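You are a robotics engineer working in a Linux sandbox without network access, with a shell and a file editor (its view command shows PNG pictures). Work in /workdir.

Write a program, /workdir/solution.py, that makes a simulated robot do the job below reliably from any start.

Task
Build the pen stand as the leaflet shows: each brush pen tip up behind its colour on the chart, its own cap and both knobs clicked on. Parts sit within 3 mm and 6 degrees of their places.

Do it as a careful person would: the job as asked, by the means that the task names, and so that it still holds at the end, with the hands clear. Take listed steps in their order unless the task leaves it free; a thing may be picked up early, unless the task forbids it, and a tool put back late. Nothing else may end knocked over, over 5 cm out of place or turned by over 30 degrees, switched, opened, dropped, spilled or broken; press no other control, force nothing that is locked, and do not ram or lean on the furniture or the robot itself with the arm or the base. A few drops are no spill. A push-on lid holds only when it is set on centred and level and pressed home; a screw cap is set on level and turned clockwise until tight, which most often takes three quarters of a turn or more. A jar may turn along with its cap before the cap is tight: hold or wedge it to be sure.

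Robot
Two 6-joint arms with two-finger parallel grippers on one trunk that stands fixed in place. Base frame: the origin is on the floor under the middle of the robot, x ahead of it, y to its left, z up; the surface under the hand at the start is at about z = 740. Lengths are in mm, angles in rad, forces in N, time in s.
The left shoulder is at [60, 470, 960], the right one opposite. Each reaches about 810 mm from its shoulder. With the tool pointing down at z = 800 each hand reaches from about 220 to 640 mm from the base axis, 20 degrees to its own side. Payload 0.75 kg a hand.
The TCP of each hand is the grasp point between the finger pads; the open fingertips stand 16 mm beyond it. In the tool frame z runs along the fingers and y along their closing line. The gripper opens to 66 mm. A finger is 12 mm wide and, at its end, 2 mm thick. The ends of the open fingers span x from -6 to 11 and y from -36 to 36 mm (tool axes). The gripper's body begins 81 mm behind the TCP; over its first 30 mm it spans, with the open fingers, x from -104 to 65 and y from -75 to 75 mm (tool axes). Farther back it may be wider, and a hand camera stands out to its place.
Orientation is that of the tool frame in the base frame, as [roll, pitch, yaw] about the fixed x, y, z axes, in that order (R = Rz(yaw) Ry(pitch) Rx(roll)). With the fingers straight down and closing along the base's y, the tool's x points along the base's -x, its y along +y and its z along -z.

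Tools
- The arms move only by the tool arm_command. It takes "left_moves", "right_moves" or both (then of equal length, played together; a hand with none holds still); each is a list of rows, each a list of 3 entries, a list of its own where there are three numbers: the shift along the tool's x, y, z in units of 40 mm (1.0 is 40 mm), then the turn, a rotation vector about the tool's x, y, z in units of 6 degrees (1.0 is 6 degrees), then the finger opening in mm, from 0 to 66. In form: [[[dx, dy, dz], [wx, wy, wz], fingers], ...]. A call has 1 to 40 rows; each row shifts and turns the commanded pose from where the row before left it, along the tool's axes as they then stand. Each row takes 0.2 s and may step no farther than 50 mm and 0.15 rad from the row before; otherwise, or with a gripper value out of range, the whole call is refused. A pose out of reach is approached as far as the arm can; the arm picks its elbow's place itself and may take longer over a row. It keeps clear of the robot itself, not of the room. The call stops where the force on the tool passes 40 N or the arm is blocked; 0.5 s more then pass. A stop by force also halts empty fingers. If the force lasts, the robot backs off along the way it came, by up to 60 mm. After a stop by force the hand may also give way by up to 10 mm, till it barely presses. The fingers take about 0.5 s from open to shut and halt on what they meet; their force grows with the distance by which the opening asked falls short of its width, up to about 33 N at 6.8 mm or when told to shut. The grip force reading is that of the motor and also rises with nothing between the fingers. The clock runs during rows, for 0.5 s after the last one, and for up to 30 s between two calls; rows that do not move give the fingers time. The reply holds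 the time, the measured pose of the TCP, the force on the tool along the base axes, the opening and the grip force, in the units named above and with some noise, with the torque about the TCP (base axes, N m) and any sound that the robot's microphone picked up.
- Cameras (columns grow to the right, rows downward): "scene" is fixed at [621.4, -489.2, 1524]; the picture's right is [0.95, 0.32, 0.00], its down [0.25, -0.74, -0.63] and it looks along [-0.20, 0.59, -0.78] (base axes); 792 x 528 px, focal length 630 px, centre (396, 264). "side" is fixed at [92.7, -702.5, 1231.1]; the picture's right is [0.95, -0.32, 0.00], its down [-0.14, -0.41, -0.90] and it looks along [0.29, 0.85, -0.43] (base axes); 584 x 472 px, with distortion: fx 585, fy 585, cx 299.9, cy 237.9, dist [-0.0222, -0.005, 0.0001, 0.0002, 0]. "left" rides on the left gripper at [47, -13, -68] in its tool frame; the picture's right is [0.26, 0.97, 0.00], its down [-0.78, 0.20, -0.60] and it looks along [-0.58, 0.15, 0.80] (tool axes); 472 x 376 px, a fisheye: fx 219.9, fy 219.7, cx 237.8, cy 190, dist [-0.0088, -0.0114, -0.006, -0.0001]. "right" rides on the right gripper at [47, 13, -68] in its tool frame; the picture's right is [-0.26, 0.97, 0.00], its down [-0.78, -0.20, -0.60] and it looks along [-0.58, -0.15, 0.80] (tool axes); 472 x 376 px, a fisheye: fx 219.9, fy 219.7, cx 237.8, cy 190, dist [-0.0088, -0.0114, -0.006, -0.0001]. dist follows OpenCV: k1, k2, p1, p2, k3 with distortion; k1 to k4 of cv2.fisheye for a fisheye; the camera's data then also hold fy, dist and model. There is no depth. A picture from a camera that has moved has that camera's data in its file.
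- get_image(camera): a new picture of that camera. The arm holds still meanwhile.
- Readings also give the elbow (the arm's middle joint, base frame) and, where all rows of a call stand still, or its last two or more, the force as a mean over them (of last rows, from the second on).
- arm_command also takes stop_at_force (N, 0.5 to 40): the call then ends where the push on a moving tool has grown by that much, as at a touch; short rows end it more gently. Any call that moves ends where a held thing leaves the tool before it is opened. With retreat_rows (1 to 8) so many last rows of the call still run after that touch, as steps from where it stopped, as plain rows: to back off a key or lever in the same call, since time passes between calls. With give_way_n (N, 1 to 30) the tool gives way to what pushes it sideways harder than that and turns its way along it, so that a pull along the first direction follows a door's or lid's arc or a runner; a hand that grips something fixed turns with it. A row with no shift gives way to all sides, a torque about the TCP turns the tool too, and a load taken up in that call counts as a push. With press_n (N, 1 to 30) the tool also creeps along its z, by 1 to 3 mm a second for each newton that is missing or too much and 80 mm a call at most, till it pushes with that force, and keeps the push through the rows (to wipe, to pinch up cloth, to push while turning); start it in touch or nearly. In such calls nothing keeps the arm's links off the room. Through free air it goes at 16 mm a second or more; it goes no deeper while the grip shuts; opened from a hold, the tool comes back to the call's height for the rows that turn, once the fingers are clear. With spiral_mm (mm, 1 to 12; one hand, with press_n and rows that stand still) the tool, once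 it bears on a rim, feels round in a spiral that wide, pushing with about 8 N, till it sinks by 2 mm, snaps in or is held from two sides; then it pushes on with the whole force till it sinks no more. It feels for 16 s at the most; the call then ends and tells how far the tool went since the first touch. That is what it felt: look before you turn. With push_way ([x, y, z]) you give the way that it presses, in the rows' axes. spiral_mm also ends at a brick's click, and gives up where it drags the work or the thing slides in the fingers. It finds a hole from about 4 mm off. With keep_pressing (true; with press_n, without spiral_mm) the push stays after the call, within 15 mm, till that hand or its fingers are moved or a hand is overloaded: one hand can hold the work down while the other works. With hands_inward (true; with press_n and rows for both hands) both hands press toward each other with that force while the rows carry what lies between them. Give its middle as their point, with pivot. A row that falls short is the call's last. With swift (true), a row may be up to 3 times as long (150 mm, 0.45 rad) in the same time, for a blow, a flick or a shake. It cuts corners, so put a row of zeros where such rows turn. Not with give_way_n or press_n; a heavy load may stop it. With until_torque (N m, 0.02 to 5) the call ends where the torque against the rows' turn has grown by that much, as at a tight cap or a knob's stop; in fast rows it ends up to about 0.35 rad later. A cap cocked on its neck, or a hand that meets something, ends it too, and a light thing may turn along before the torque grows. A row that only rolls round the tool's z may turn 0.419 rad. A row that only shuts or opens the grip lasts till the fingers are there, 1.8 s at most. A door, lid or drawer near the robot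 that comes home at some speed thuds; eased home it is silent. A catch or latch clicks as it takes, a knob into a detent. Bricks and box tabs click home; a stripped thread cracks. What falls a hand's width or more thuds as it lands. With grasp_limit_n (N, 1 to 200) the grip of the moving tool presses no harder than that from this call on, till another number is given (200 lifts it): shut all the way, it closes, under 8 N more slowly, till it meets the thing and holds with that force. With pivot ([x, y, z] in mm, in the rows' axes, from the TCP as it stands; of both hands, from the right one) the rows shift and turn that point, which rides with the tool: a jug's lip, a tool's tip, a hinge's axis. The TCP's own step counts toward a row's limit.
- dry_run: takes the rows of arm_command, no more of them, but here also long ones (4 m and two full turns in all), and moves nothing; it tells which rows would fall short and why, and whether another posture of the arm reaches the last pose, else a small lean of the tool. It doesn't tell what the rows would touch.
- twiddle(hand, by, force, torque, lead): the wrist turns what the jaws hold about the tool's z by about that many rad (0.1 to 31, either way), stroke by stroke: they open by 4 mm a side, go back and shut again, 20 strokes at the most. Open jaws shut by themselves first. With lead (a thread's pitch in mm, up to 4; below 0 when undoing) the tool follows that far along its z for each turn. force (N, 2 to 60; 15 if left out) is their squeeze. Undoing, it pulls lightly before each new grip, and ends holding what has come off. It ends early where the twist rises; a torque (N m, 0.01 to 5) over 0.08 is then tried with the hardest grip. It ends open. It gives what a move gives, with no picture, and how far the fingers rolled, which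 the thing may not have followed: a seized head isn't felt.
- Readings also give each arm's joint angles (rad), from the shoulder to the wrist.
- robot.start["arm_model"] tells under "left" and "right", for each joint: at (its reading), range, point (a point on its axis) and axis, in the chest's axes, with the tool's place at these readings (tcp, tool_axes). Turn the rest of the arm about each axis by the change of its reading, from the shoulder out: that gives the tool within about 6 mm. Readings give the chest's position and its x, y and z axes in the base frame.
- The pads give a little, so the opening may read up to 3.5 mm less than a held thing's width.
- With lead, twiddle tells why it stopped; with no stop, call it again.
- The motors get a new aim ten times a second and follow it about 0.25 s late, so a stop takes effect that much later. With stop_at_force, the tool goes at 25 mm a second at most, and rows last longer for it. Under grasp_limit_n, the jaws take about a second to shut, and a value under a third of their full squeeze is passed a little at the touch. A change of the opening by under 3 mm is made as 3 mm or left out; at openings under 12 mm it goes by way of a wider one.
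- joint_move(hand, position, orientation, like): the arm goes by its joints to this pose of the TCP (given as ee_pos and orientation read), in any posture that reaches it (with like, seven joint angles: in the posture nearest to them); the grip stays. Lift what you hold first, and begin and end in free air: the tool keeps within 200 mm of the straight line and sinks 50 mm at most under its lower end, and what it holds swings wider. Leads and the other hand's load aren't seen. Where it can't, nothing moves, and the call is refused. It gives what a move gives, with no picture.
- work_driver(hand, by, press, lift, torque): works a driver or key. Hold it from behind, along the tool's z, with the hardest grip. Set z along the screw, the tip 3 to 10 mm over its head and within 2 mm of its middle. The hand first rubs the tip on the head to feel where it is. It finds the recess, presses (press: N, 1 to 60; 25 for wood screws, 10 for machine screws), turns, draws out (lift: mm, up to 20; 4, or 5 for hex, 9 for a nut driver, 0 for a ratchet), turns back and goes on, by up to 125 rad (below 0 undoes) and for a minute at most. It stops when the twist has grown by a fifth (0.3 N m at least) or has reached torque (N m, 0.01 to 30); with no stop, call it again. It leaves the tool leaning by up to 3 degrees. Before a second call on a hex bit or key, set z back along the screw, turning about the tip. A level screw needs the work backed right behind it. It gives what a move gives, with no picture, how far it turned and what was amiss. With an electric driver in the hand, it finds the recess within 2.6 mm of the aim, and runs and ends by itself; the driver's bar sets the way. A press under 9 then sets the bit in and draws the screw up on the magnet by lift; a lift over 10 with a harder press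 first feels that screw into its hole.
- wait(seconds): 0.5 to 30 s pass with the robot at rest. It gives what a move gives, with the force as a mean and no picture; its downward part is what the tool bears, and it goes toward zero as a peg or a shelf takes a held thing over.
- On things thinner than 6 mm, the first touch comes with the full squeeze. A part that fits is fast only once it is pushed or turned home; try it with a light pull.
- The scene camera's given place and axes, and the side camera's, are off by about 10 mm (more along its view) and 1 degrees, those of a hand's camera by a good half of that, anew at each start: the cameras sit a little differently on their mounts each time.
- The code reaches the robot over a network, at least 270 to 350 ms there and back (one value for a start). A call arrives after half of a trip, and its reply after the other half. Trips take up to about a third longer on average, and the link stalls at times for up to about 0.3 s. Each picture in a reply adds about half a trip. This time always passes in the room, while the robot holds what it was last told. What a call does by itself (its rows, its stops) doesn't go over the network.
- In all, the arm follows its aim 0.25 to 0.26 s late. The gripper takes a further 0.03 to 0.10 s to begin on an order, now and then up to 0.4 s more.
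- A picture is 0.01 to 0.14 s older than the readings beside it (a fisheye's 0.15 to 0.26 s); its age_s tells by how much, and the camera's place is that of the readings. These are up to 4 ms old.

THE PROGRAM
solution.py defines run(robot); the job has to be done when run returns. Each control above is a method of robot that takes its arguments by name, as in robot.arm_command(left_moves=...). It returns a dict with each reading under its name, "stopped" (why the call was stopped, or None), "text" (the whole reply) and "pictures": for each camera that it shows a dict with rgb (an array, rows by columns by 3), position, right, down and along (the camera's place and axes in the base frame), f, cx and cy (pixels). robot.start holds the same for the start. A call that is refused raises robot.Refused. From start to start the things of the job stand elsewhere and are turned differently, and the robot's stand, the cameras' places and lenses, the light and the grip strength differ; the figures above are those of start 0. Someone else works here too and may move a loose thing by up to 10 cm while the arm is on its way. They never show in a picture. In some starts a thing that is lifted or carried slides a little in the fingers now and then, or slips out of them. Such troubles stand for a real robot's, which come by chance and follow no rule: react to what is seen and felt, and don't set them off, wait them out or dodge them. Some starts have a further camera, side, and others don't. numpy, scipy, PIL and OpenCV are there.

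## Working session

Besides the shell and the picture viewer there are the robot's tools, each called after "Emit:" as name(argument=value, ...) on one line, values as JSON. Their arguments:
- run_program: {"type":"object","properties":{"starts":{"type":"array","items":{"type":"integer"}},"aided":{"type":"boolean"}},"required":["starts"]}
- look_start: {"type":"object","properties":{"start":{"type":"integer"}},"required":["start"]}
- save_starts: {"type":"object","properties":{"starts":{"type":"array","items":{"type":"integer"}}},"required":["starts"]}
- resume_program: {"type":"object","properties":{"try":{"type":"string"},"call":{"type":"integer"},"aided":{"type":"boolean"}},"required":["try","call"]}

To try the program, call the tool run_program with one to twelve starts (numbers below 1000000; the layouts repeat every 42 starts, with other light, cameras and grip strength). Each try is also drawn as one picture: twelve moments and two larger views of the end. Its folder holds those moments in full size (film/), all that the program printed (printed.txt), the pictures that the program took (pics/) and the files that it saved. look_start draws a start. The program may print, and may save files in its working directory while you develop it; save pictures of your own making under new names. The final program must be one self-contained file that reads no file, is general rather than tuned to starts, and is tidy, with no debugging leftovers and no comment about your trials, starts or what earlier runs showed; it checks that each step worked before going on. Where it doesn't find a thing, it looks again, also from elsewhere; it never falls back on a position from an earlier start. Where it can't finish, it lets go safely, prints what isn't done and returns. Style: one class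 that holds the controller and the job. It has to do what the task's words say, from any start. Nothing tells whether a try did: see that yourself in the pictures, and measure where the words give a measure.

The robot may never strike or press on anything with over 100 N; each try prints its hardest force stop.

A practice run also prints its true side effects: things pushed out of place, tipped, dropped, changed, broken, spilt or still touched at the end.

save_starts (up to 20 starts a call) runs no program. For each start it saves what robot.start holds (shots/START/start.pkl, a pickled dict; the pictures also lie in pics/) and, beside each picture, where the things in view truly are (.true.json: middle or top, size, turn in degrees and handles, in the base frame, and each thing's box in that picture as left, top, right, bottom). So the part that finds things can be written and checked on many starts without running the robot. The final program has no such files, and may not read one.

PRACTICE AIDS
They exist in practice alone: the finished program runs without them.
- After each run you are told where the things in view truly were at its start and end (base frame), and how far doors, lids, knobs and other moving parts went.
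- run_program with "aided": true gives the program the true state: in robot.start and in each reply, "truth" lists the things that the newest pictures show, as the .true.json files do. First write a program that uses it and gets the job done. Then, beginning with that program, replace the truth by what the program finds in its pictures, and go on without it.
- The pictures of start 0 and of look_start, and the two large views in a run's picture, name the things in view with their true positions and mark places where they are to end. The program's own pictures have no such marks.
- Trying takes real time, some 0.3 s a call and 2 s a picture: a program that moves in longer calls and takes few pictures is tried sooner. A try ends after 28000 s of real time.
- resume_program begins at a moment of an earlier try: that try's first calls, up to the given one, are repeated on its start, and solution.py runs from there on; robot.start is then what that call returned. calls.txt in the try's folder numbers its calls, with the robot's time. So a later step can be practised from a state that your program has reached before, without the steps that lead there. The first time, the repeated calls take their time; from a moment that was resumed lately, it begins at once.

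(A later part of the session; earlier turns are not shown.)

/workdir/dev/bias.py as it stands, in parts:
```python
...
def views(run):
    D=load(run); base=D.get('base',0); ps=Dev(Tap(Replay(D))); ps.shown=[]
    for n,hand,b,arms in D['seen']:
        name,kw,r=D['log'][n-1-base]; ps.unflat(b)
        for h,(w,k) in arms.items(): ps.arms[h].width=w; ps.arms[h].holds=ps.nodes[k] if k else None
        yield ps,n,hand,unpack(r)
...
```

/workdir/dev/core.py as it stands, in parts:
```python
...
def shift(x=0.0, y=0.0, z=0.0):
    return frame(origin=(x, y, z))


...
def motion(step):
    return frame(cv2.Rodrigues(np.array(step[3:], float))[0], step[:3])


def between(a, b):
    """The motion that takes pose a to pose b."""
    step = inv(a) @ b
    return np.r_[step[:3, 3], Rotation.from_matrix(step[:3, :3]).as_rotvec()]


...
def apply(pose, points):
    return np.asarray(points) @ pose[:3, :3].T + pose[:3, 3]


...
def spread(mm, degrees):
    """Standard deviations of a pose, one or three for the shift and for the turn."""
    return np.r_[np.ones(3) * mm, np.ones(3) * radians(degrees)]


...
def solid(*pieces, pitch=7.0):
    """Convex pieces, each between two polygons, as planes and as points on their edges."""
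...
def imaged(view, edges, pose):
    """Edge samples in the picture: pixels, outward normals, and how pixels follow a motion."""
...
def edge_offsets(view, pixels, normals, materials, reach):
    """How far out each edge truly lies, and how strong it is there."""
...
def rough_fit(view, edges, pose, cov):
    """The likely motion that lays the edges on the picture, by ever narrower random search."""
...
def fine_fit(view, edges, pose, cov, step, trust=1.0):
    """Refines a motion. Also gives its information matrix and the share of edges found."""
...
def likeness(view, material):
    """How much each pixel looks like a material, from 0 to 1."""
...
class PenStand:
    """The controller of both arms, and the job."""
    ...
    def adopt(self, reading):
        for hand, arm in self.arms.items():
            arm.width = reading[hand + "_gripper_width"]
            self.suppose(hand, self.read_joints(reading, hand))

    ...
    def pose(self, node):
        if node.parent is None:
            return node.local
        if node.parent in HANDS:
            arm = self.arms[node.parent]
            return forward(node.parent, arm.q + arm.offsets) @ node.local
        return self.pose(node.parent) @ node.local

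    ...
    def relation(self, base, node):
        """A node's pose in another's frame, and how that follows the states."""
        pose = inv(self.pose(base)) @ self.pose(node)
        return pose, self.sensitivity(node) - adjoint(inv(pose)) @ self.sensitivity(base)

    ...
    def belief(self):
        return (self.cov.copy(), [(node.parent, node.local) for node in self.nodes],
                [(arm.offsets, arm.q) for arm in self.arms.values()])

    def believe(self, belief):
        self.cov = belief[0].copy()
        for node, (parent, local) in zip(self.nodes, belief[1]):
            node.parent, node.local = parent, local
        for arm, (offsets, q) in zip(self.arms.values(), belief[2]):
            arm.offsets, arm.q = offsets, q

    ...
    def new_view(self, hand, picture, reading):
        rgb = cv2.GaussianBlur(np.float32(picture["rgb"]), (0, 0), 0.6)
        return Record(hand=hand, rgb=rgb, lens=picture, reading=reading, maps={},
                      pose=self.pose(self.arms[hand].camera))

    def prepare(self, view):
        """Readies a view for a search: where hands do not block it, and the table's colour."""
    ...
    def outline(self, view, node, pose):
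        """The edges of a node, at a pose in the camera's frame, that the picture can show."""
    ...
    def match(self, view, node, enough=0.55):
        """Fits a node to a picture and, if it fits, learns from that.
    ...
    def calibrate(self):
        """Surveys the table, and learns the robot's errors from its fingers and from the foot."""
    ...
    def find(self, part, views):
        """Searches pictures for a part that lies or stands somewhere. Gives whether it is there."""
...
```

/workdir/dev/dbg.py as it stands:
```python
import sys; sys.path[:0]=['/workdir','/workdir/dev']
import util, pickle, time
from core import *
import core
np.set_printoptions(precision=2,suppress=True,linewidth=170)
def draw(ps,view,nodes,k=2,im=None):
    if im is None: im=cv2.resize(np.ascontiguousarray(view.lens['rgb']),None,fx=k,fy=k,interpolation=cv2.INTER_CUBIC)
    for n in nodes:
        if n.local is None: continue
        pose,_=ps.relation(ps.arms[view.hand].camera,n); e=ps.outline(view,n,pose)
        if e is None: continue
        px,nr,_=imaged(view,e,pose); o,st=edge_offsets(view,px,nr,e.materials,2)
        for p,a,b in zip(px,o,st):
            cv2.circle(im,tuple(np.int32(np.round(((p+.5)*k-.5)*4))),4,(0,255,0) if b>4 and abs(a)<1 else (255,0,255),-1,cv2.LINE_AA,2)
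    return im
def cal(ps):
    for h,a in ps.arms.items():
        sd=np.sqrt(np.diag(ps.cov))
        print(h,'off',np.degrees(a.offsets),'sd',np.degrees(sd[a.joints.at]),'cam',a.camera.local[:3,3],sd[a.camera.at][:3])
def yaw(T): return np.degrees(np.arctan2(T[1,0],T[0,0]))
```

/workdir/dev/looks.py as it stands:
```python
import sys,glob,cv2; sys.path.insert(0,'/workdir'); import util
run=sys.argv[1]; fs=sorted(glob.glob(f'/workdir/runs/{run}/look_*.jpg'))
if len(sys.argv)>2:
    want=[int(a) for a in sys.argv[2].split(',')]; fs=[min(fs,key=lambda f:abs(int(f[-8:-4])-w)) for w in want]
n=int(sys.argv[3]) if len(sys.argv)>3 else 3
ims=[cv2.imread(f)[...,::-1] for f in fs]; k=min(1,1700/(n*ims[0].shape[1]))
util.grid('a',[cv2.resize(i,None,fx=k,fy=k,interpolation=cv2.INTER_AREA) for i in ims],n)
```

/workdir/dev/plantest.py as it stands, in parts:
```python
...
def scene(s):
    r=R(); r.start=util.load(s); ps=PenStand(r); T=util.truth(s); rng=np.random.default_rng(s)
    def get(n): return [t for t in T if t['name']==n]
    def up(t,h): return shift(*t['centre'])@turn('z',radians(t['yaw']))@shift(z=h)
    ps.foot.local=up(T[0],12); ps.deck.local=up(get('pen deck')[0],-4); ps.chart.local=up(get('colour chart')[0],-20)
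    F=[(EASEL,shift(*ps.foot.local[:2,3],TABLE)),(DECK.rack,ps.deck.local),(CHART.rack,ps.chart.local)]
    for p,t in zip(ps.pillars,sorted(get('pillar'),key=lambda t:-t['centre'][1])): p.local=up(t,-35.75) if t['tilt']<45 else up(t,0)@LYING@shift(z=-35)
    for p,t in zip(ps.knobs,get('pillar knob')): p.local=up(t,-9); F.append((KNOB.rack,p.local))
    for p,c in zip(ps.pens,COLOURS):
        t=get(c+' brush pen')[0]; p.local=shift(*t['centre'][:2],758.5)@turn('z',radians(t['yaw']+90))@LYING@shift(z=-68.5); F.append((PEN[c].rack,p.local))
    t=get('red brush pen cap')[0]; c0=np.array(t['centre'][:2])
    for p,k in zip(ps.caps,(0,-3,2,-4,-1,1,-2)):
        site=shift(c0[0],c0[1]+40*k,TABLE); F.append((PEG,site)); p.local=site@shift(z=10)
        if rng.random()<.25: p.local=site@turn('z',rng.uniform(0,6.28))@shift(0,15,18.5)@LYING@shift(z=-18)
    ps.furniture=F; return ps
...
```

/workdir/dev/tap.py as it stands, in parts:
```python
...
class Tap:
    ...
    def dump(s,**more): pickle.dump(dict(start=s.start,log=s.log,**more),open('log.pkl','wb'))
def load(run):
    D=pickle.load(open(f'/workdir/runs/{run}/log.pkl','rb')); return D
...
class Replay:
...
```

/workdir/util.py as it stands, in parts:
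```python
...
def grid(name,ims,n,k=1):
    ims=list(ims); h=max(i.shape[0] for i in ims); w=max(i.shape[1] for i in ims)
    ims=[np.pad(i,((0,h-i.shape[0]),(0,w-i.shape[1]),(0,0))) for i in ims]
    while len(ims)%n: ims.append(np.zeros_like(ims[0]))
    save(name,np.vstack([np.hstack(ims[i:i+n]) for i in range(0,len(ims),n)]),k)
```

View /workdir/v/b.png

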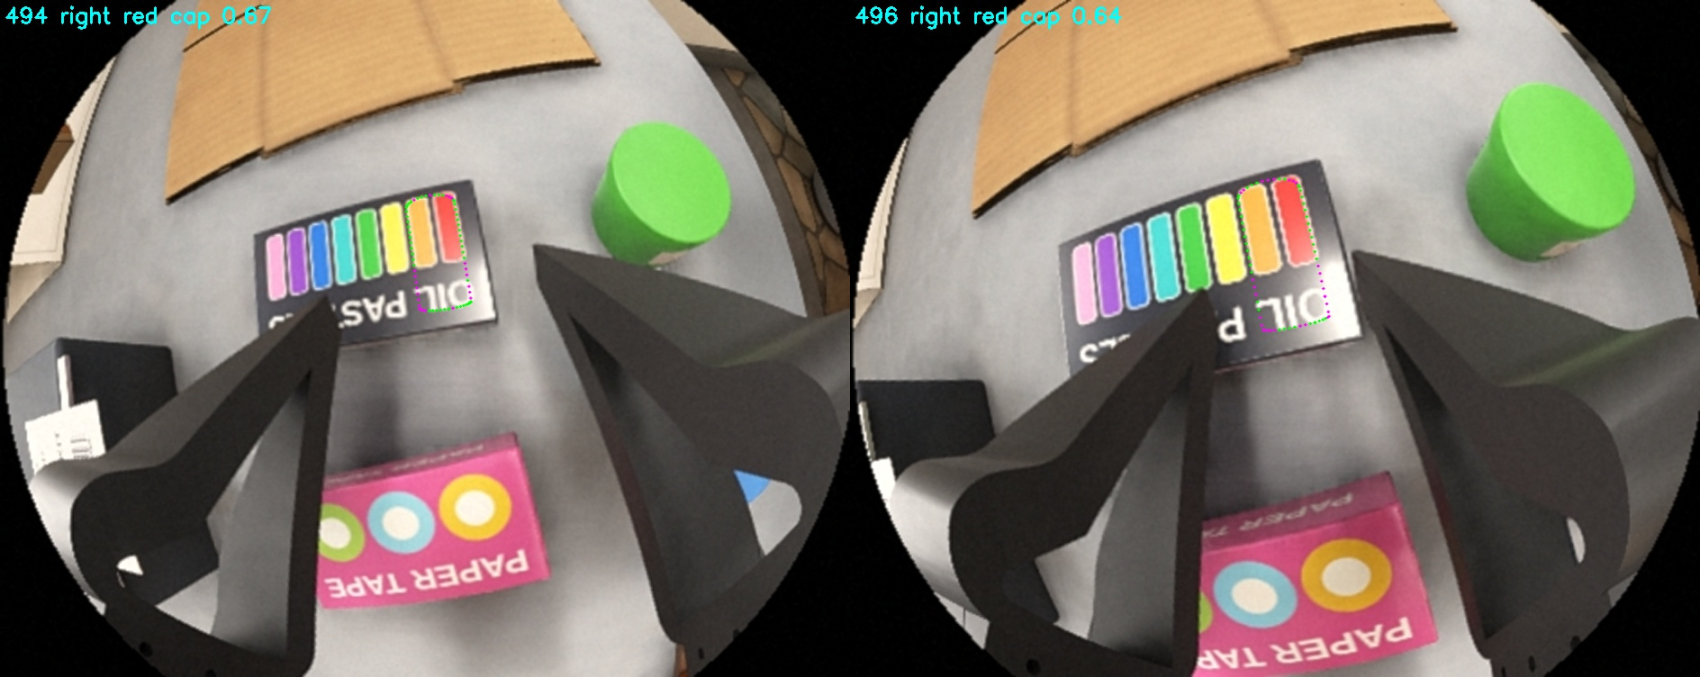

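View /workdir/v/a.png

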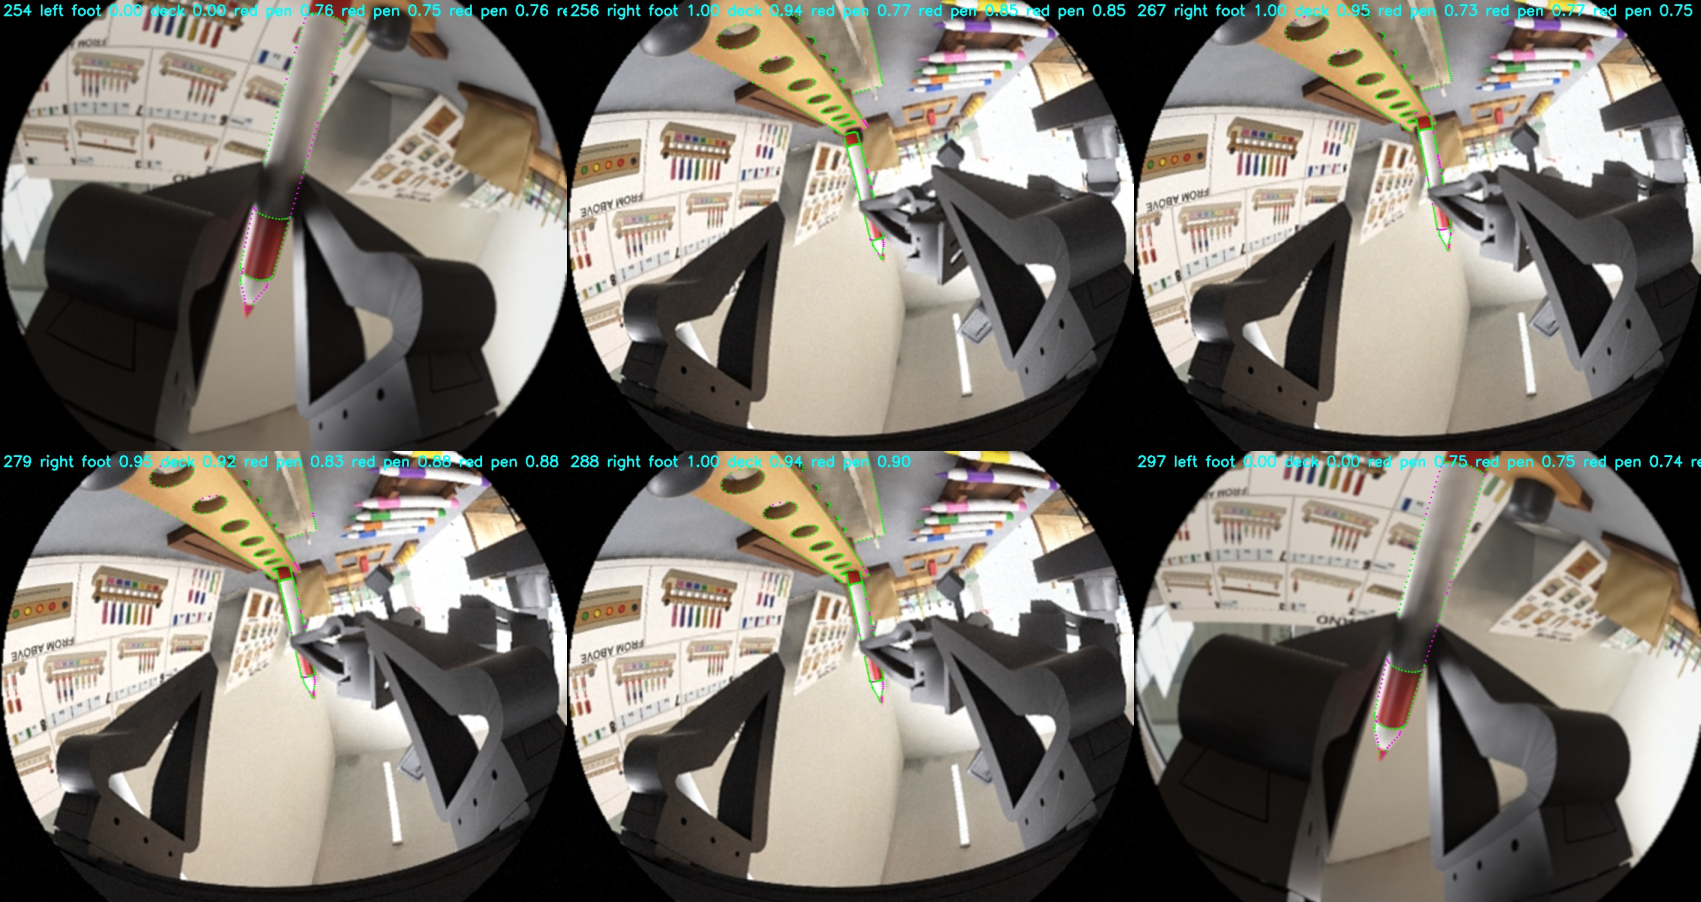

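```bash
cd /workdir; for r in 022_start27 022_start14 021_start24; do echo $r; awk '/plan .* pen put/{p=$0; n=0; w=0} /above/{n++} /felt/{w++} /=== done .* pen/{print p, "| above", n, "felt", w}' runs/$r/notes.txt | sed 's/plan//; s/put GOAL//; s/gape.*cost//' | cut -c1-170; done; python3 dev/looks.py 022_start27 $(grep -A4 "plan .* pen put" runs/022_start27/notes.txt | grep track | awk 'NR%2==0{printf "%s,", substr($1,2)+0}' | cut -d, -f1,3,5,7) 2; cp v/a.png v/b.png
```

```text
022_start27
[244]  red pen  left grip 59.84 [-7.5 0.3 76.1] lean 59.84 q [18.0 39.0 101.0 82.0 56.0 48.0]  1.21 | above 1 felt 1
[275]  orange pen  left grip 52.72 [-5.5 -0.5 82.7] lean 52.53 q [58.0 46.0 79.0 -58.0 69.0 118.0]  1.34 | above 1 felt 0
[311]  yellow pen  left grip 60.37 [-7.4 0.5 76.7] lean 60.18 q [61.0 54.0 68.0 -63.0 77.0 -60.0]  1.32 | above 1 felt 0
[336]  green pen  left grip 60.45 [-9.1 0.2 78.2] lean 60.25 q [63.0 51.0 75.0 -70.0 65.0 -62.0]  1.24 | above 1 felt 0
[366]  blue pen  left grip 53.08 [-6.5 -0.5 84.1] lean 52.86 q [63.0 54.0 62.0 -59.0 66.0 105.0]  1.28 | above 1 felt 0
[394]  purple pen  left grip 60.34 [-9.4 0.2 78.8] lean 60.13 q [64.0 53.0 70.0 -74.0 55.0 -68.0]  1.37 | above 1 felt 0
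[427]  pink pen  left grip 60.09 [-10.2 0.2 78.3] lean 59.87 q [66.0 59.0 58.0 -70.0 58.0 -75.0]  1.46 | above 1 felt 0
022_start14
[302]  red pen  left grip 60.07 [-5.8 0.3 75.8] lean 59.89 q [21.0 38.0 104.0 87.0 52.0 47.0]  1.24 | above 1 felt 0
[329]  orange pen  left grip 53.49 [-7.3 -0.4 83.3] lean 53.28 q [60.0 49.0 72.0 -56.0 74.0 117.0]  1.32 | above 1 felt 0
[359]  yellow pen  left grip 60.49 [-10.2 0.3 79.0] lean 60.28 q [63.0 59.0 59.0 -60.0 82.0 -64.0]  1.20 | above 1 felt 0
[386]  green pen  left grip 68.77 [-9.0 -0.2 81.2] lean 68.49 q [66.0 57.0 67.0 -75.0 73.0 120.0]  1.66 | above 1 felt 0
[413]  blue pen  left grip 54.20 [-4.5 -0.3 81.4] lean 53.89 q [63.0 51.0 71.0 -65.0 55.0 105.0]  1.37 | above 1 felt 0
[442]  purple pen  left grip 60.06 [-8.7 0.3 77.8] lean 59.77 q [66.0 57.0 61.0 -70.0 60.0 -73.0]  1.46 | above 1 felt 0
[471]  pink pen  left grip 60.31 [-10.8 0.1 78.3] lean 60.01 q [67.0 65.0 45.0 -66.0 64.0 -81.0]  1.74 | above 1 felt 0
021_start24
[254]  red pen  left grip 78.55 [-10.0 -0.2 85.6] lean 78.55 q [8.0 61.0 65.0 83.0 80.0 -125.0]  2.01 | above 1 felt 0
[283]  orange pen  left grip 78.82 [-9.2 -0.2 84.2] lean 78.85 q [51.0 59.0 70.0 -89.0 73.0 128.0]  2.01 | above 1 felt 0
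[311]  yellow pen  left grip 78.91 [-9.9 -0.3 85.4] lean 78.95 q [53.0 63.0 61.0 -87.0 75.0 122.0]  1.95 | above 1 felt 0
[339]  green pen  left grip 61.09 [-6.6 0.2 82.5] lean 61.13 q [51.0 53.0 70.0 -77.0 53.0 -69.0]  1.29 | above 1 felt 0
[371]  blue pen  left grip 60.47 [-8.5 -0.2 88.1] lean 60.51 q [54.0 57.0 60.0 -71.0 56.0 104.0]  1.45 | above 1 felt 0
```

View /workdir/v/b.png

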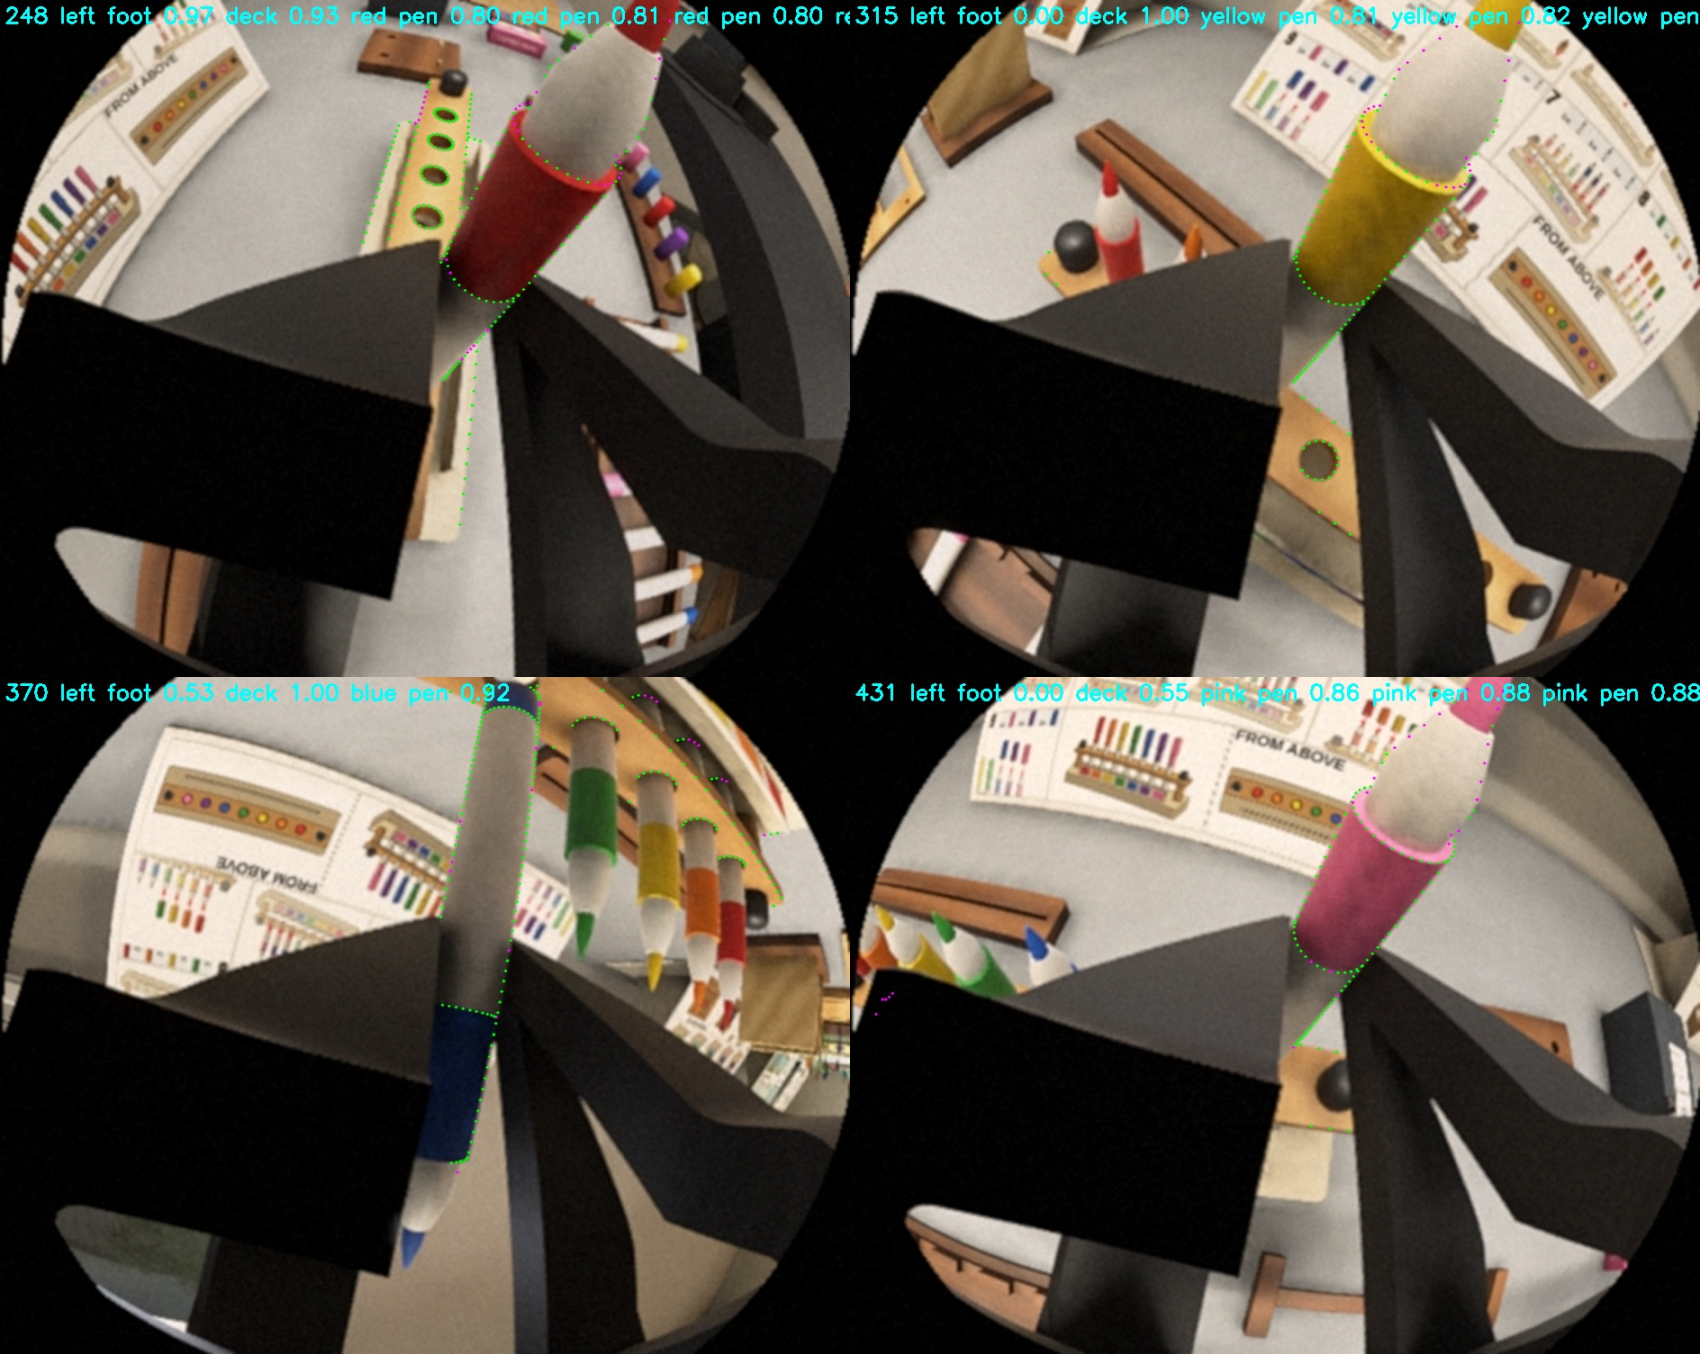

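```bash
cd /workdir; cat dev/bias.py | head -30; grep -h "seated chart" runs/022_*/notes.txt runs/021_*/notes.txt; python3 - <<'E'
import sys; sys.path[:0]=['/workdir/dev']
from bias import *
for ps,n,hand,r in views('022_start24'):
    if n<195 or n>300: continue
    T={t['name']:t for t in r['truth']}
    F=ps.pose(ps.foot); D=ps.pose(ps.deck); ft=T.get('pen stand foot')
    p=ps.pens[0]; c=apply(ps.pose(p),(0,0,68.5)); t=T.get('red brush pen')
    print(n,hand[0],'foot est',F[:3,3],round(yaw(F),2),'true',ft and (ft['centre'],ft.get('turn')),'deck',between(shift(0,8,40),ps.deck.local)[:3],'pen err',t and c-t['centre'],'off',np.degrees(ps.arms['left'].offsets))
print(ft)
E
```

```text
import sys; sys.path[:0]=['/workdir/dev']
from exp import *
import core
def views(run):
    D=load(run); base=D.get('base',0); ps=Dev(Tap(Replay(D))); ps.shown=[]
    for n,hand,b,arms in D['seen']:
        name,kw,r=D['log'][n-1-base]; ps.unflat(b)
        for h,(w,k) in arms.items(): ps.arms[h].width=w; ps.arms[h].holds=ps.nodes[k] if k else None
        yield ps,n,hand,unpack(r)
if __name__=='__main__':
  for run in sys.argv[1:]:
    rows=[]
    for ps,n,hand,r in views(run):
        part=ps.arms[hand].holds
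        if not part or part.shape is not PILLAR: continue
        v=ps.new_view(hand,r['pictures'][hand],r); pose,_=ps.relation(ps.arms[hand].camera,part)
        cov=np.diag(spread(3,4)**2); e=ps.outline(v,part,pose); st=rough_fit(v,e,pose,cov); e=ps.outline(v,part,pose@motion(st))
        st,_,sh=fine_fit(v,e,pose,cov,st); px,nr,sl=imaged(v,e,pose@motion(st)); off,strength=edge_offsets(v,px,nr,e.materials,2)
        s=sample(v.rgb,px[:,None]+nr[:,None]*np.array([[-3],[3]])).mean(2); c=(s[:,1]-s[:,0])
        ok=(strength>8)&(abs(off)<1.5); rows.append(np.c_[c,s[:,1],off][ok])
        L=part.local; T=inv(ps.arms[hand].camera.local); e6=between(inv(ps.arms[hand].camera.local@pose@motion(st))@np.eye(4),np.eye(4))
        A=ps.arms[hand].camera.local@pose@motion(st)
        print(n,hand[0],round(sh,2),'pivot',np.degrees(np.arctan2(A[0,2],-A[2,2])).round(1),'side',np.degrees(A[1,2]).round(1),'grip pt',apply(A,(0,0,40)).round(1),'rms',off[ok].std().round(2),'mean',off[ok].mean().round(2))
    R=np.vstack(rows)
    for a,b in zip([-200,-80,-40,-10,10,40,80,130],[-80,-40,-10,10,40,80,130,255]):
        m=(R[:,0]>=a)&(R[:,0]<b); print(run,a,b,m.sum(),m.any() and np.median(R[m,2]).round(2))
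[289] seated chart True [0.0 -0.1 -0.1] [0.2 -0.2 0.0] False
[240] seated chart True [-0.1 0.3 -7.6] [-1.3 1.2 0.3] False
[235] seated chart True [-0.0 0.3 1.3] [-0.7 0.1 -0.1] False
[260] seated chart True [-0.2 -0.1 -0.6] [0.4 -0.5 -0.0] False
[245] seated chart True [0.1 1.2 -2.4] [0.0 0.6 0.3] False
197 r foot est [560.66  94.73 765.18] -94.2 true ([561.0, 92.0, 752.0], None) deck [ 0.4  -0.52  0.05] pen err [-0.73  2.21 -1.69] off [ 0.93  0.22 -0.57 -3.38  1.1   2.13]
205 r foot est [560.62  94.59 765.18] -94.15 true ([561.0, 92.0, 752.0], None) deck [ 0.4  -0.52  0.05] pen err [-0.73  2.21 -1.69] off [ 0.93  0.22 -0.57 -3.38  1.1   2.13]
209 l foot est [560.77  94.79 765.18] -94.17 true ([561.0, 92.0, 752.0], None) deck [ 0.4  -0.52  0.05] pen err [-0.73  2.21 -1.69] off [ 0.93  0.22 -0.57 -3.38  1.1   2.13]
211 l foot est [560.77  94.79 765.2 ] -94.17 true ([561.0, 92.0, 752.0], None) deck [ 0.41 -0.52  0.05] pen err [-0.72  2.21 -1.67] off [ 0.93  0.22 -0.56 -3.38  1.1   2.13]
219 l foot est [560.74  94.81 765.25] -94.17 true ([561.0, 92.0, 752.0], None) deck [ 0.41 -0.53  0.06] pen err [-0.75  2.24 -1.66] off [ 0.92  0.21 -0.55 -3.37  1.1   2.13]
221 l foot est [560.74  94.81 765.25] -94.17 true ([561.0, 92.0, 752.0], None) deck [ 0.41 -0.53  0.05] pen err [-0.75  2.24 -1.66] off [ 0.93  0.21 -0.55 -3.37  1.1   2.13]
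223 l foot est [561.4   94.94 765.31] -94.28 true ([561.0, 92.0, 752.0], None) deck [ 0.31 -0.37  0.11] pen err [-0.74  2.22 -1.66] off [ 0.92  0.21 -0.55 -3.36  1.1   2.12]
225 r foot est [561.32  94.97 765.3 ] -94.25 true ([561.0, 92.0, 752.0], None) deck [ 0.26 -0.3   0.11] pen err [-0.75  2.23 -1.66] off [ 0.93  0.21 -0.55 -3.36  1.1   2.12]
234 l foot est [561.16  94.7  765.3 ] -94.23 true ([561.0, 92.0, 752.0], None) deck [ 0.26 -0.29  0.12] pen err [-0.75  2.23 -1.66] off [ 0.93  0.21 -0.55 -3.36  1.1   2.13]
240 l foot est [561.15  94.85 765.32] -94.27 true ([561.0, 92.0, 752.0], None) deck [ 0.24 -0.27  0.12] pen err [-0.75  2.22 -1.66] off [ 0.93  0.21 -0.55 -3.36  1.1   2.12]
243 l foot est [561.49  94.92 765.32] -94.09 true ([561.0, 92.0, 752.0], None) deck [ 0.24 -0.28  0.13] pen err [-0.75  2.21 -1.66] off [ 0.93  0.21 -0.55 -3.36  1.1   2.12]
245 l foot est [561.48  94.92 765.32] -94.09 true ([561.0, 92.0, 752.0], None) deck [ 0.24 -0.28  0.13] pen err [-1.1   2.77 -1.85] off [ 0.93  0.2  -0.54 -3.36  1.1   2.12]
250 l foot est [561.49  94.9  765.31] -94.09 true ([561.0, 92.0, 752.0], None) deck [ 0.24 -0.28  0.12] pen err [-0.28  2.29 -1.35] off [ 0.93  0.21 -0.54 -3.36  1.09  2.12]
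252 l foot est [561.47  94.91 765.31] -94.09 true ([561.0, 92.0, 752.0], None) deck [ 0.24 -0.28  0.12] pen err [0.53 4.03 1.73] off [ 0.93  0.21 -0.54 -3.36  1.09  2.12]
254 l foot est [561.48  94.9  765.31] -94.09 true ([561.0, 92.0, 752.0], None) deck [ 0.24 -0.28  0.12] pen err [0.3  3.71 1.09] off [ 0.93  0.21 -0.54 -3.36  1.09  2.12]
256 r foot est [561.48  94.9  765.31] -94.09 true ([561.0, 92.0, 752.0], None) deck [ 0.24 -0.28  0.12] pen err [0.93 3.69 1.46] off [ 0.93  0.21 -0.54 -3.36  1.09  2.12]
263 l foot est [562.11  92.58 765.34] -94.3 true ([561.0, 92.0, 752.0], None) deck [ 0.27 -0.17  0.08] pen err [3.71 6.37 0.16] off [ 0.91  0.2  -0.55 -3.31  1.1   2.07]
265 l foot est [560.68  93.83 765.36] -93.98 true ([561.0, 92.0, 752.0], None) deck [ 0.26 -0.16  0.09] pen err [0.76 4.06 1.09] off [ 0.9   0.2  -0.55 -3.31  1.1   2.08]
267 r foot est [560.68  93.83 765.36] -93.98 true ([561.0, 92.0, 752.0], None) deck [ 0.26 -0.16  0.09] pen err [0.49 4.05 1.51] off [ 0.9   0.2  -0.55 -3.31  1.1   2.08]
275 l foot est [561.16  93.04 765.37] -93.93 true ([561.0, 92.0, 752.0], None) deck [ 0.26 -0.09  0.06] pen err [0.47 5.03 1.82] off [ 0.9   0.2  -0.55 -3.32  1.11  2.1 ]
277 l foot est [561.15  93.04 765.37] -93.93 true ([561.0, 92.0, 752.0], None) deck [ 0.26 -0.09  0.06] pen err [0.3  4.37 2.04] off [ 0.9   0.2  -0.55 -3.32  1.11  2.1 ]
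279 r foot est [561.15  93.04 765.37] -93.93 true ([561.0, 92.0, 752.0], None) deck [ 0.26 -0.09  0.06] pen err [0.23 4.33 1.37] off [ 0.9   0.2  -0.55 -3.32  1.11  2.1 ]
284 l foot est [561.54  92.04 765.41] -94.06 true ([561.0, 92.0, 752.0], None) deck [ 0.27 -0.02  0.03] pen err [1.3  4.9  1.21] off [ 0.89  0.2  -0.55 -3.3   1.11  2.08]
286 l foot est [561.53  92.04 765.41] -94.06 true ([561.0, 92.0, 752.0], None) deck [ 0.27 -0.02  0.03] pen err [0.63 5.26 1.11] off [ 0.89  0.2  -0.55 -3.3   1.11  2.08]
288 r foot est [561.53  92.04 765.41] -94.06 true ([561.0, 92.0, 752.0], None) deck [ 0.27 -0.02  0.03] pen err [0.58 5.2  1.56] off [ 0.89  0.2  -0.55 -3.3   1.11  2.08]
297 l foot est [561.7   91.64 765.43] -94.09 true ([561.0, 92.0, 752.0], None) deck [ 0.27  0.04 -0.  ] pen err [0.7  4.91 1.33] off [ 0.87  0.2  -0.55 -3.28  1.12  2.07]
{'name': 'pen stand foot', 'centre': [561.0, 92.0, 752.0], 'size': [294.0, 76.0, 24.0], 'yaw': -94.0, 'tilt': 0, 'foot_top_z': [740.0, 764.0]}
```

```bash
cd /workdir; python3 - <<'E'
import sys; sys.path[:0]=['/workdir/dev']
from bias import *
for ps,n,hand,r in views('022_start24'):
    if n!=256: continue
    v=ps.new_view(hand,r['pictures'][hand],r); p=ps.pens[0]
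    def rel():
        T,rows=ps.relation(ps.foot,p); print('  pen in foot',T[:3,3],np.sqrt(np.diag(rows@ps.cov@rows.T))[:3],'foot',ps.foot.local[:3,3],'cam',ps.pose(ps.arms[hand].camera)[:3,3])
    rel(); ims=[]
    for node in (ps.foot,ps.deck,p):
        print(node.name,ps.match(v,node,.65)); rel()
        ims.append(draw(ps,v,[ps.foot,ps.deck,p],k=5)[:1200,500:1500])
    util.grid('a',[cv2.resize(i,None,fx=.8,fy=.8,interpolation=cv2.INTER_AREA) for i in ims[1:]],2)
E
```

```text
  pen in foot [-96.69   7.85  58.6 ] [1.02 0.92 0.58] foot [561.48  94.9  765.31] cam [518.92 -69.22 873.88]
foot 1.0
  pen in foot [-96.92   8.12  58.6 ] [0.92 0.82 0.58] foot [561.08  94.72 765.31] cam [519.14 -69.09 873.91]
deck 0.9428571428571428
  pen in foot [-97.41   7.93  58.59] [0.9  0.79 0.58] foot [561.25  94.22 765.31] cam [519.04 -68.68 873.67]
red pen 0.7757201646090535
  pen in foot [-99.96   8.13  58.27] [0.48 0.56 0.28] foot [561.38  93.36 765.34] cam [519.06 -69.64 873.79]
```

View /workdir/v/a.png

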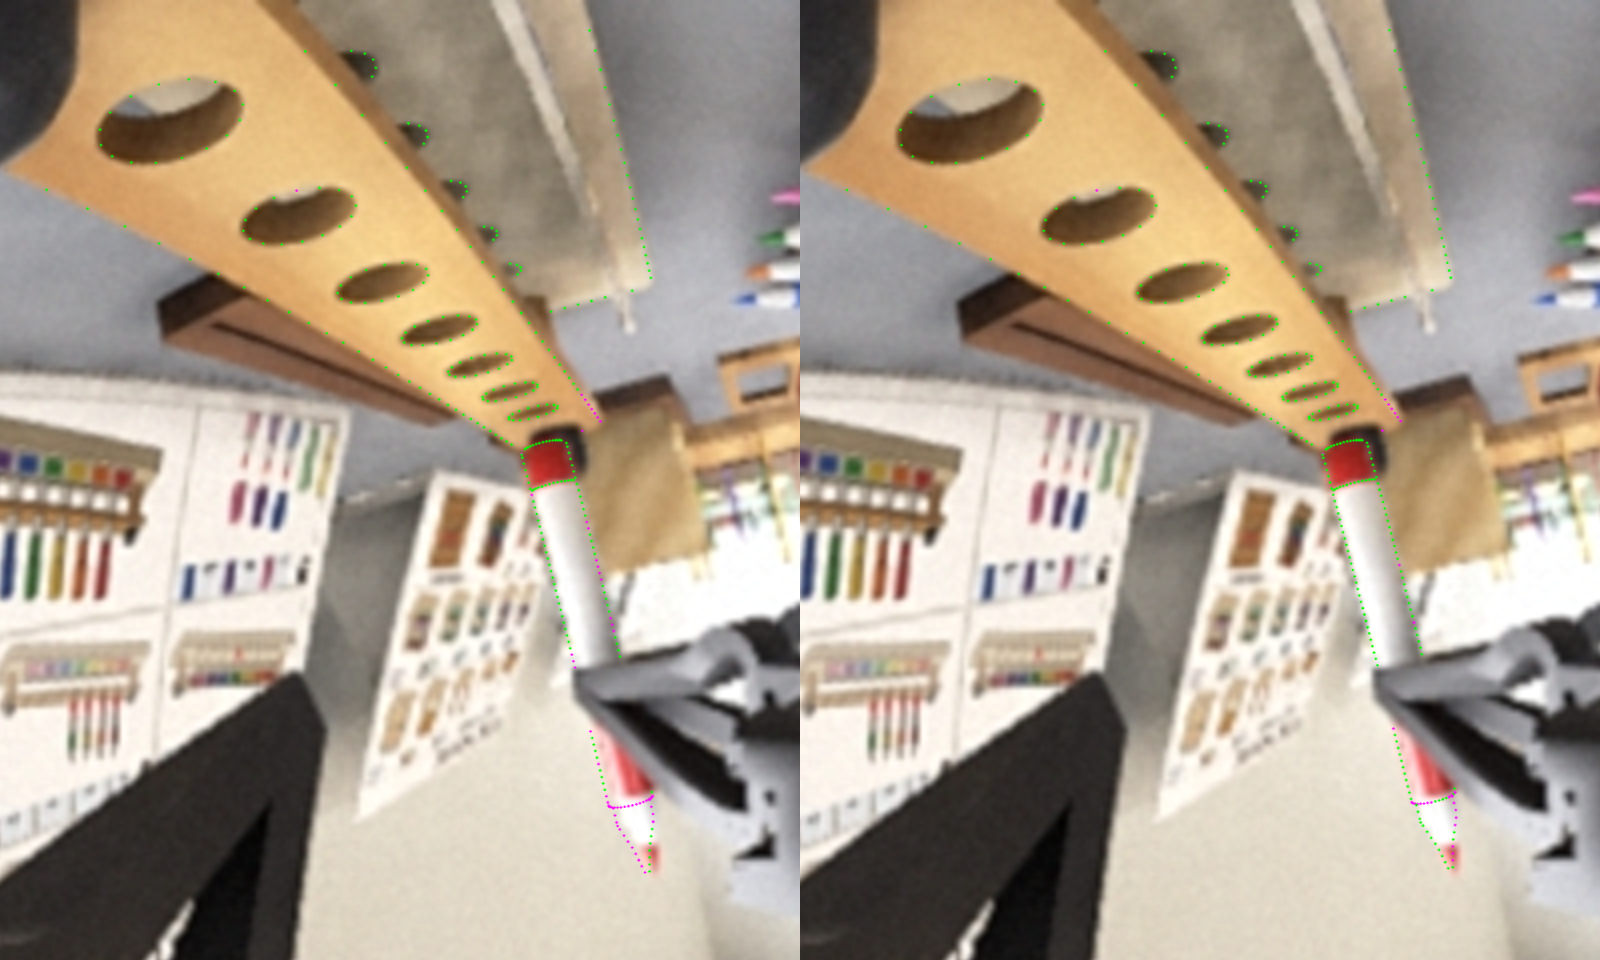

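```bash
cd /workdir; python3 - <<'E'
import sys; sys.path[:0]=['/workdir/dev']
from bias import *
rows=[]
for run in ['022_start27','022_start14','021_start24','021_start14']:
  R=[]
  for ps,n,hand,r in views(run):
    if n<60 or ps.arms[hand].holds: continue
    v=ps.new_view(hand,r['pictures'][hand],r)
    for p in ps.pens:
        if p.local is None or p.parent is not None: continue
        pose,_=ps.relation(ps.arms[hand].camera,p)
        if norm(apply(pose,(0,0,70)))>190: continue
        e=ps.outline(v,p,pose)
        if e is None or e.points[:,2].min()>2 or e.points[:,2].max()<130: continue
        cov=np.diag(spread((.3,1.5,2.5),(1,.2,.01))**2); st=rough_fit(v,e,pose,cov); e=ps.outline(v,p,pose@motion(st))
        if e is None: continue
        st,_,sh=fine_fit(v,e,pose,cov,st); px,nr,sl=imaged(v,e,pose@motion(st)); off,s=edge_offsets(v,px,nr,e.materials,4)
        g=np.einsum('ni,ni->n',nr,sl[:,:,2]); ring_=(abs(e.tangents[:,2])<.01)&(abs(g)>.7)&(s>8)
        row=[]
        for z in (0,1,13,85,112):
            m=ring_&(abs(e.points[:,2]-z)<.01); row.append(np.median(off[m]/g[m]) if m.sum()>2 else np.nan)
        R.append(row)
  R=np.array(R); print(run,len(R),np.nanmedian(R,0),np.nanstd(R,0))
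E
python3 dev/looks.py 022_start27 485,487,526,561,563,592 3
```

```text
022_start27 23 [-0.35  0.13  0.04  0.   -0.02] [0.99 0.24 0.15 0.2  0.14]
022_start14 19 [-0.24  0.44  0.24 -0.13 -0.14] [0.33 0.31 0.23 0.19 0.44]
021_start24 22 [-0.21  0.4   0.11 -0.01 -0.43] [0.22 0.3  0.11 0.46 0.47]
021_start14 52 [-0.16  0.08  0.    0.22 -0.23] [0.17 0.36 0.26 0.27 0.26]
```

View /workdir/v/a.png

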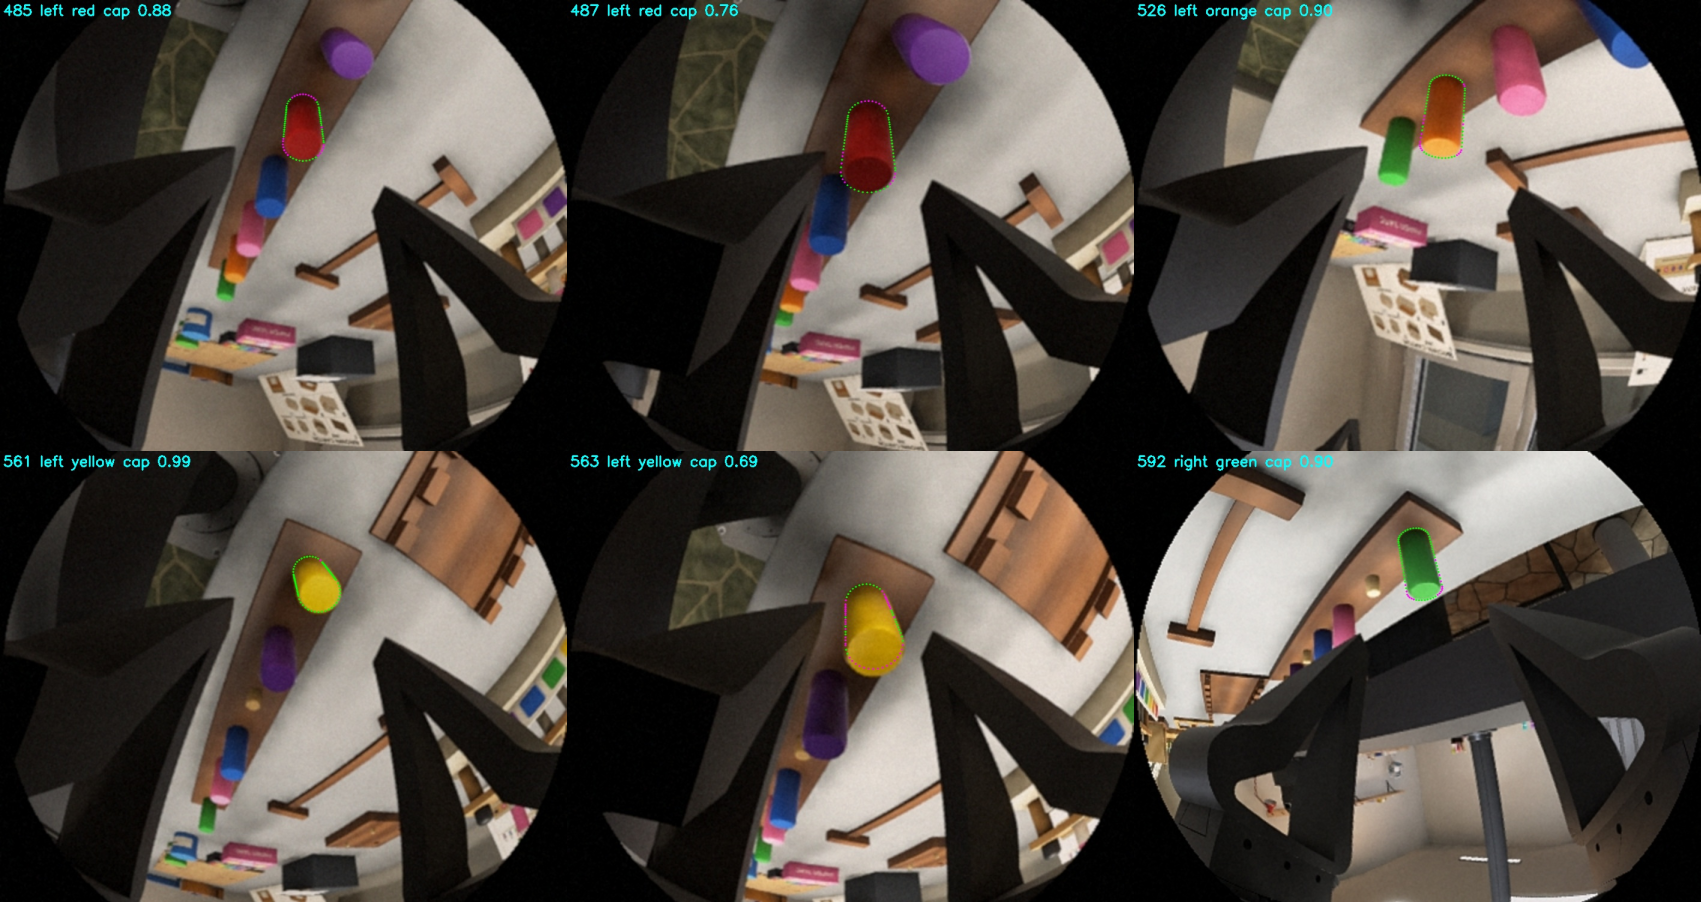

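```bash
cd /workdir; cat > dev/ft.py <<'E'
import sys; sys.path[:0]=['/workdir/dev']
from tap import *
import os
NAME={'pen stand foot':'foot','pen deck':'deck','colour chart':'chart','pillar knob':'knob','pillar':'pillar'}
def nm(n): return NAME.get(n) or n.split()[0]+(' cap' if n.endswith('cap') else ' pen')
def mid(p,T): c=p.shape.solid.cloud; return apply(T,(c.min(0)+c.max(0))/2)
def setup(run):
    D=load(run); ps=PenStand(Replay(D)); ps.note=lambda *a:0; fn=f'/workdir/runs/{run}/cal2.pkl'
    if not os.path.exists(fn):
        views=ps.calibrate(); c,n,a=ps.belief()
        pickle.dump(dict(b=(c,[(p if p is None or isinstance(p,str) else ps.nodes.index(p),l) for p,l in n],a),n=ps.robot.n,
            views=[(v.hand,cv2.imencode('.png',v.lens['rgb'])[1],{k:x for k,x in v.lens.items() if k!='rgb'},{k:x for k,x in v.reading.items() if k not in('pictures','truth')}) for v in views],reading={k:x for k,x in ps.reading.items() if k!='pictures'}),open(fn,'wb'))
    C=pickle.load(open(fn,'rb')); b=C['b']; ps.believe((b[0],[(ps.nodes[p] if isinstance(p,int) else p,l) for p,l in b[1]],b[2])); ps.reading=C['reading']; ps.robot.n=C['n']
    views=[ps.new_view(h,{**l,'rgb':cv2.imdecode(im,1)},r) for h,im,l,r in C['views']]
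    for v in views: ps.prepare(v)
    ps.adopt(ps.reading); tr=D['start']['truth']; tr=tr['things'] if isinstance(tr,dict) else tr
    return ps,views,tr
E
cat > /tmp/t.py <<'E'
import sys; sys.path[:0]=['/workdir/dev']
from ft import *
for run,name in (('022_start14','red cap'),('022_start27','red cap'),('022_start27','yellow cap'),('022_start6','orange pen')):
    ps,views,tr=setup(run); p=[p for p in ps.parts if p.name==name][0]; ps.find(p,views); k=ps.nodes.index(p)
    print(run,name,[t['centre'] for t in tr if nm(t['name'])==name],len(tr))
    for a,b,c,bel in ps.results: print('  ',round(b,2),round(float(c),2),mid(p,bel[1][k][1]))
    if 'pen' in name:
        ims=[np.hstack([v.lens['rgb'],np.uint8(255*np.dstack([likeness(v,'orange')]*3))]) for v in views if norm(v.pose[:2,3]-(336,264))<190]; util.grid('a',ims[:4],2)
E
OMP_NUM_THREADS=1 python3 /tmp/t.py
```

```text
022_start14 red cap [[258.0, -114.0, 768.0]] 16
   0.37 0.75 [321. 166. 768.]
   0.48 0.74 [363.43 518.57 768.06]
   0.35 0.71 [330. 172. 758.]
   0.42 0.71 [363. 517. 758.]
   0.9 0.67 [ 253.45 -117.71  768.08]
022_start27 red cap [[250.0, -84.0, 768.0]] 16
   0.61 0.75 [359.31 488.42 758.57]
   0.61 0.75 [359.45 488.57 758.47]
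   0.62 0.74 [326.35 144.97 767.98]
   0.44 0.7 [360. 475. 758.]
   0.87 0.67 [249.16 -82.6  767.86]
022_start27 yellow cap [] 16
   0.84 0.68 [239.04  -3.23 758.41]
   0.47 0.67 [255. 448. 758.]
   0.68 0.62 [334.67  63.9  758.47]
   0.67 0.62 [334.67  63.77 758.6 ]
   0.64 0.62 [342.1   78.13 758.35]
022_start6 orange pen [[336.0, 264.0, 759.0]] 16
   0.48 0.4 [ 351.5 -227.   758.5]
   0.34 0.4 [ 304.25 -202.32  758.5 ]
   0.45 0.39 [ 382.46 -215.11  747.  ]
   0.23 0.39 [ 334.75 -254.68  758.5 ]
   0.23 0.39 [ 330.57 -255.63  758.5 ]
```

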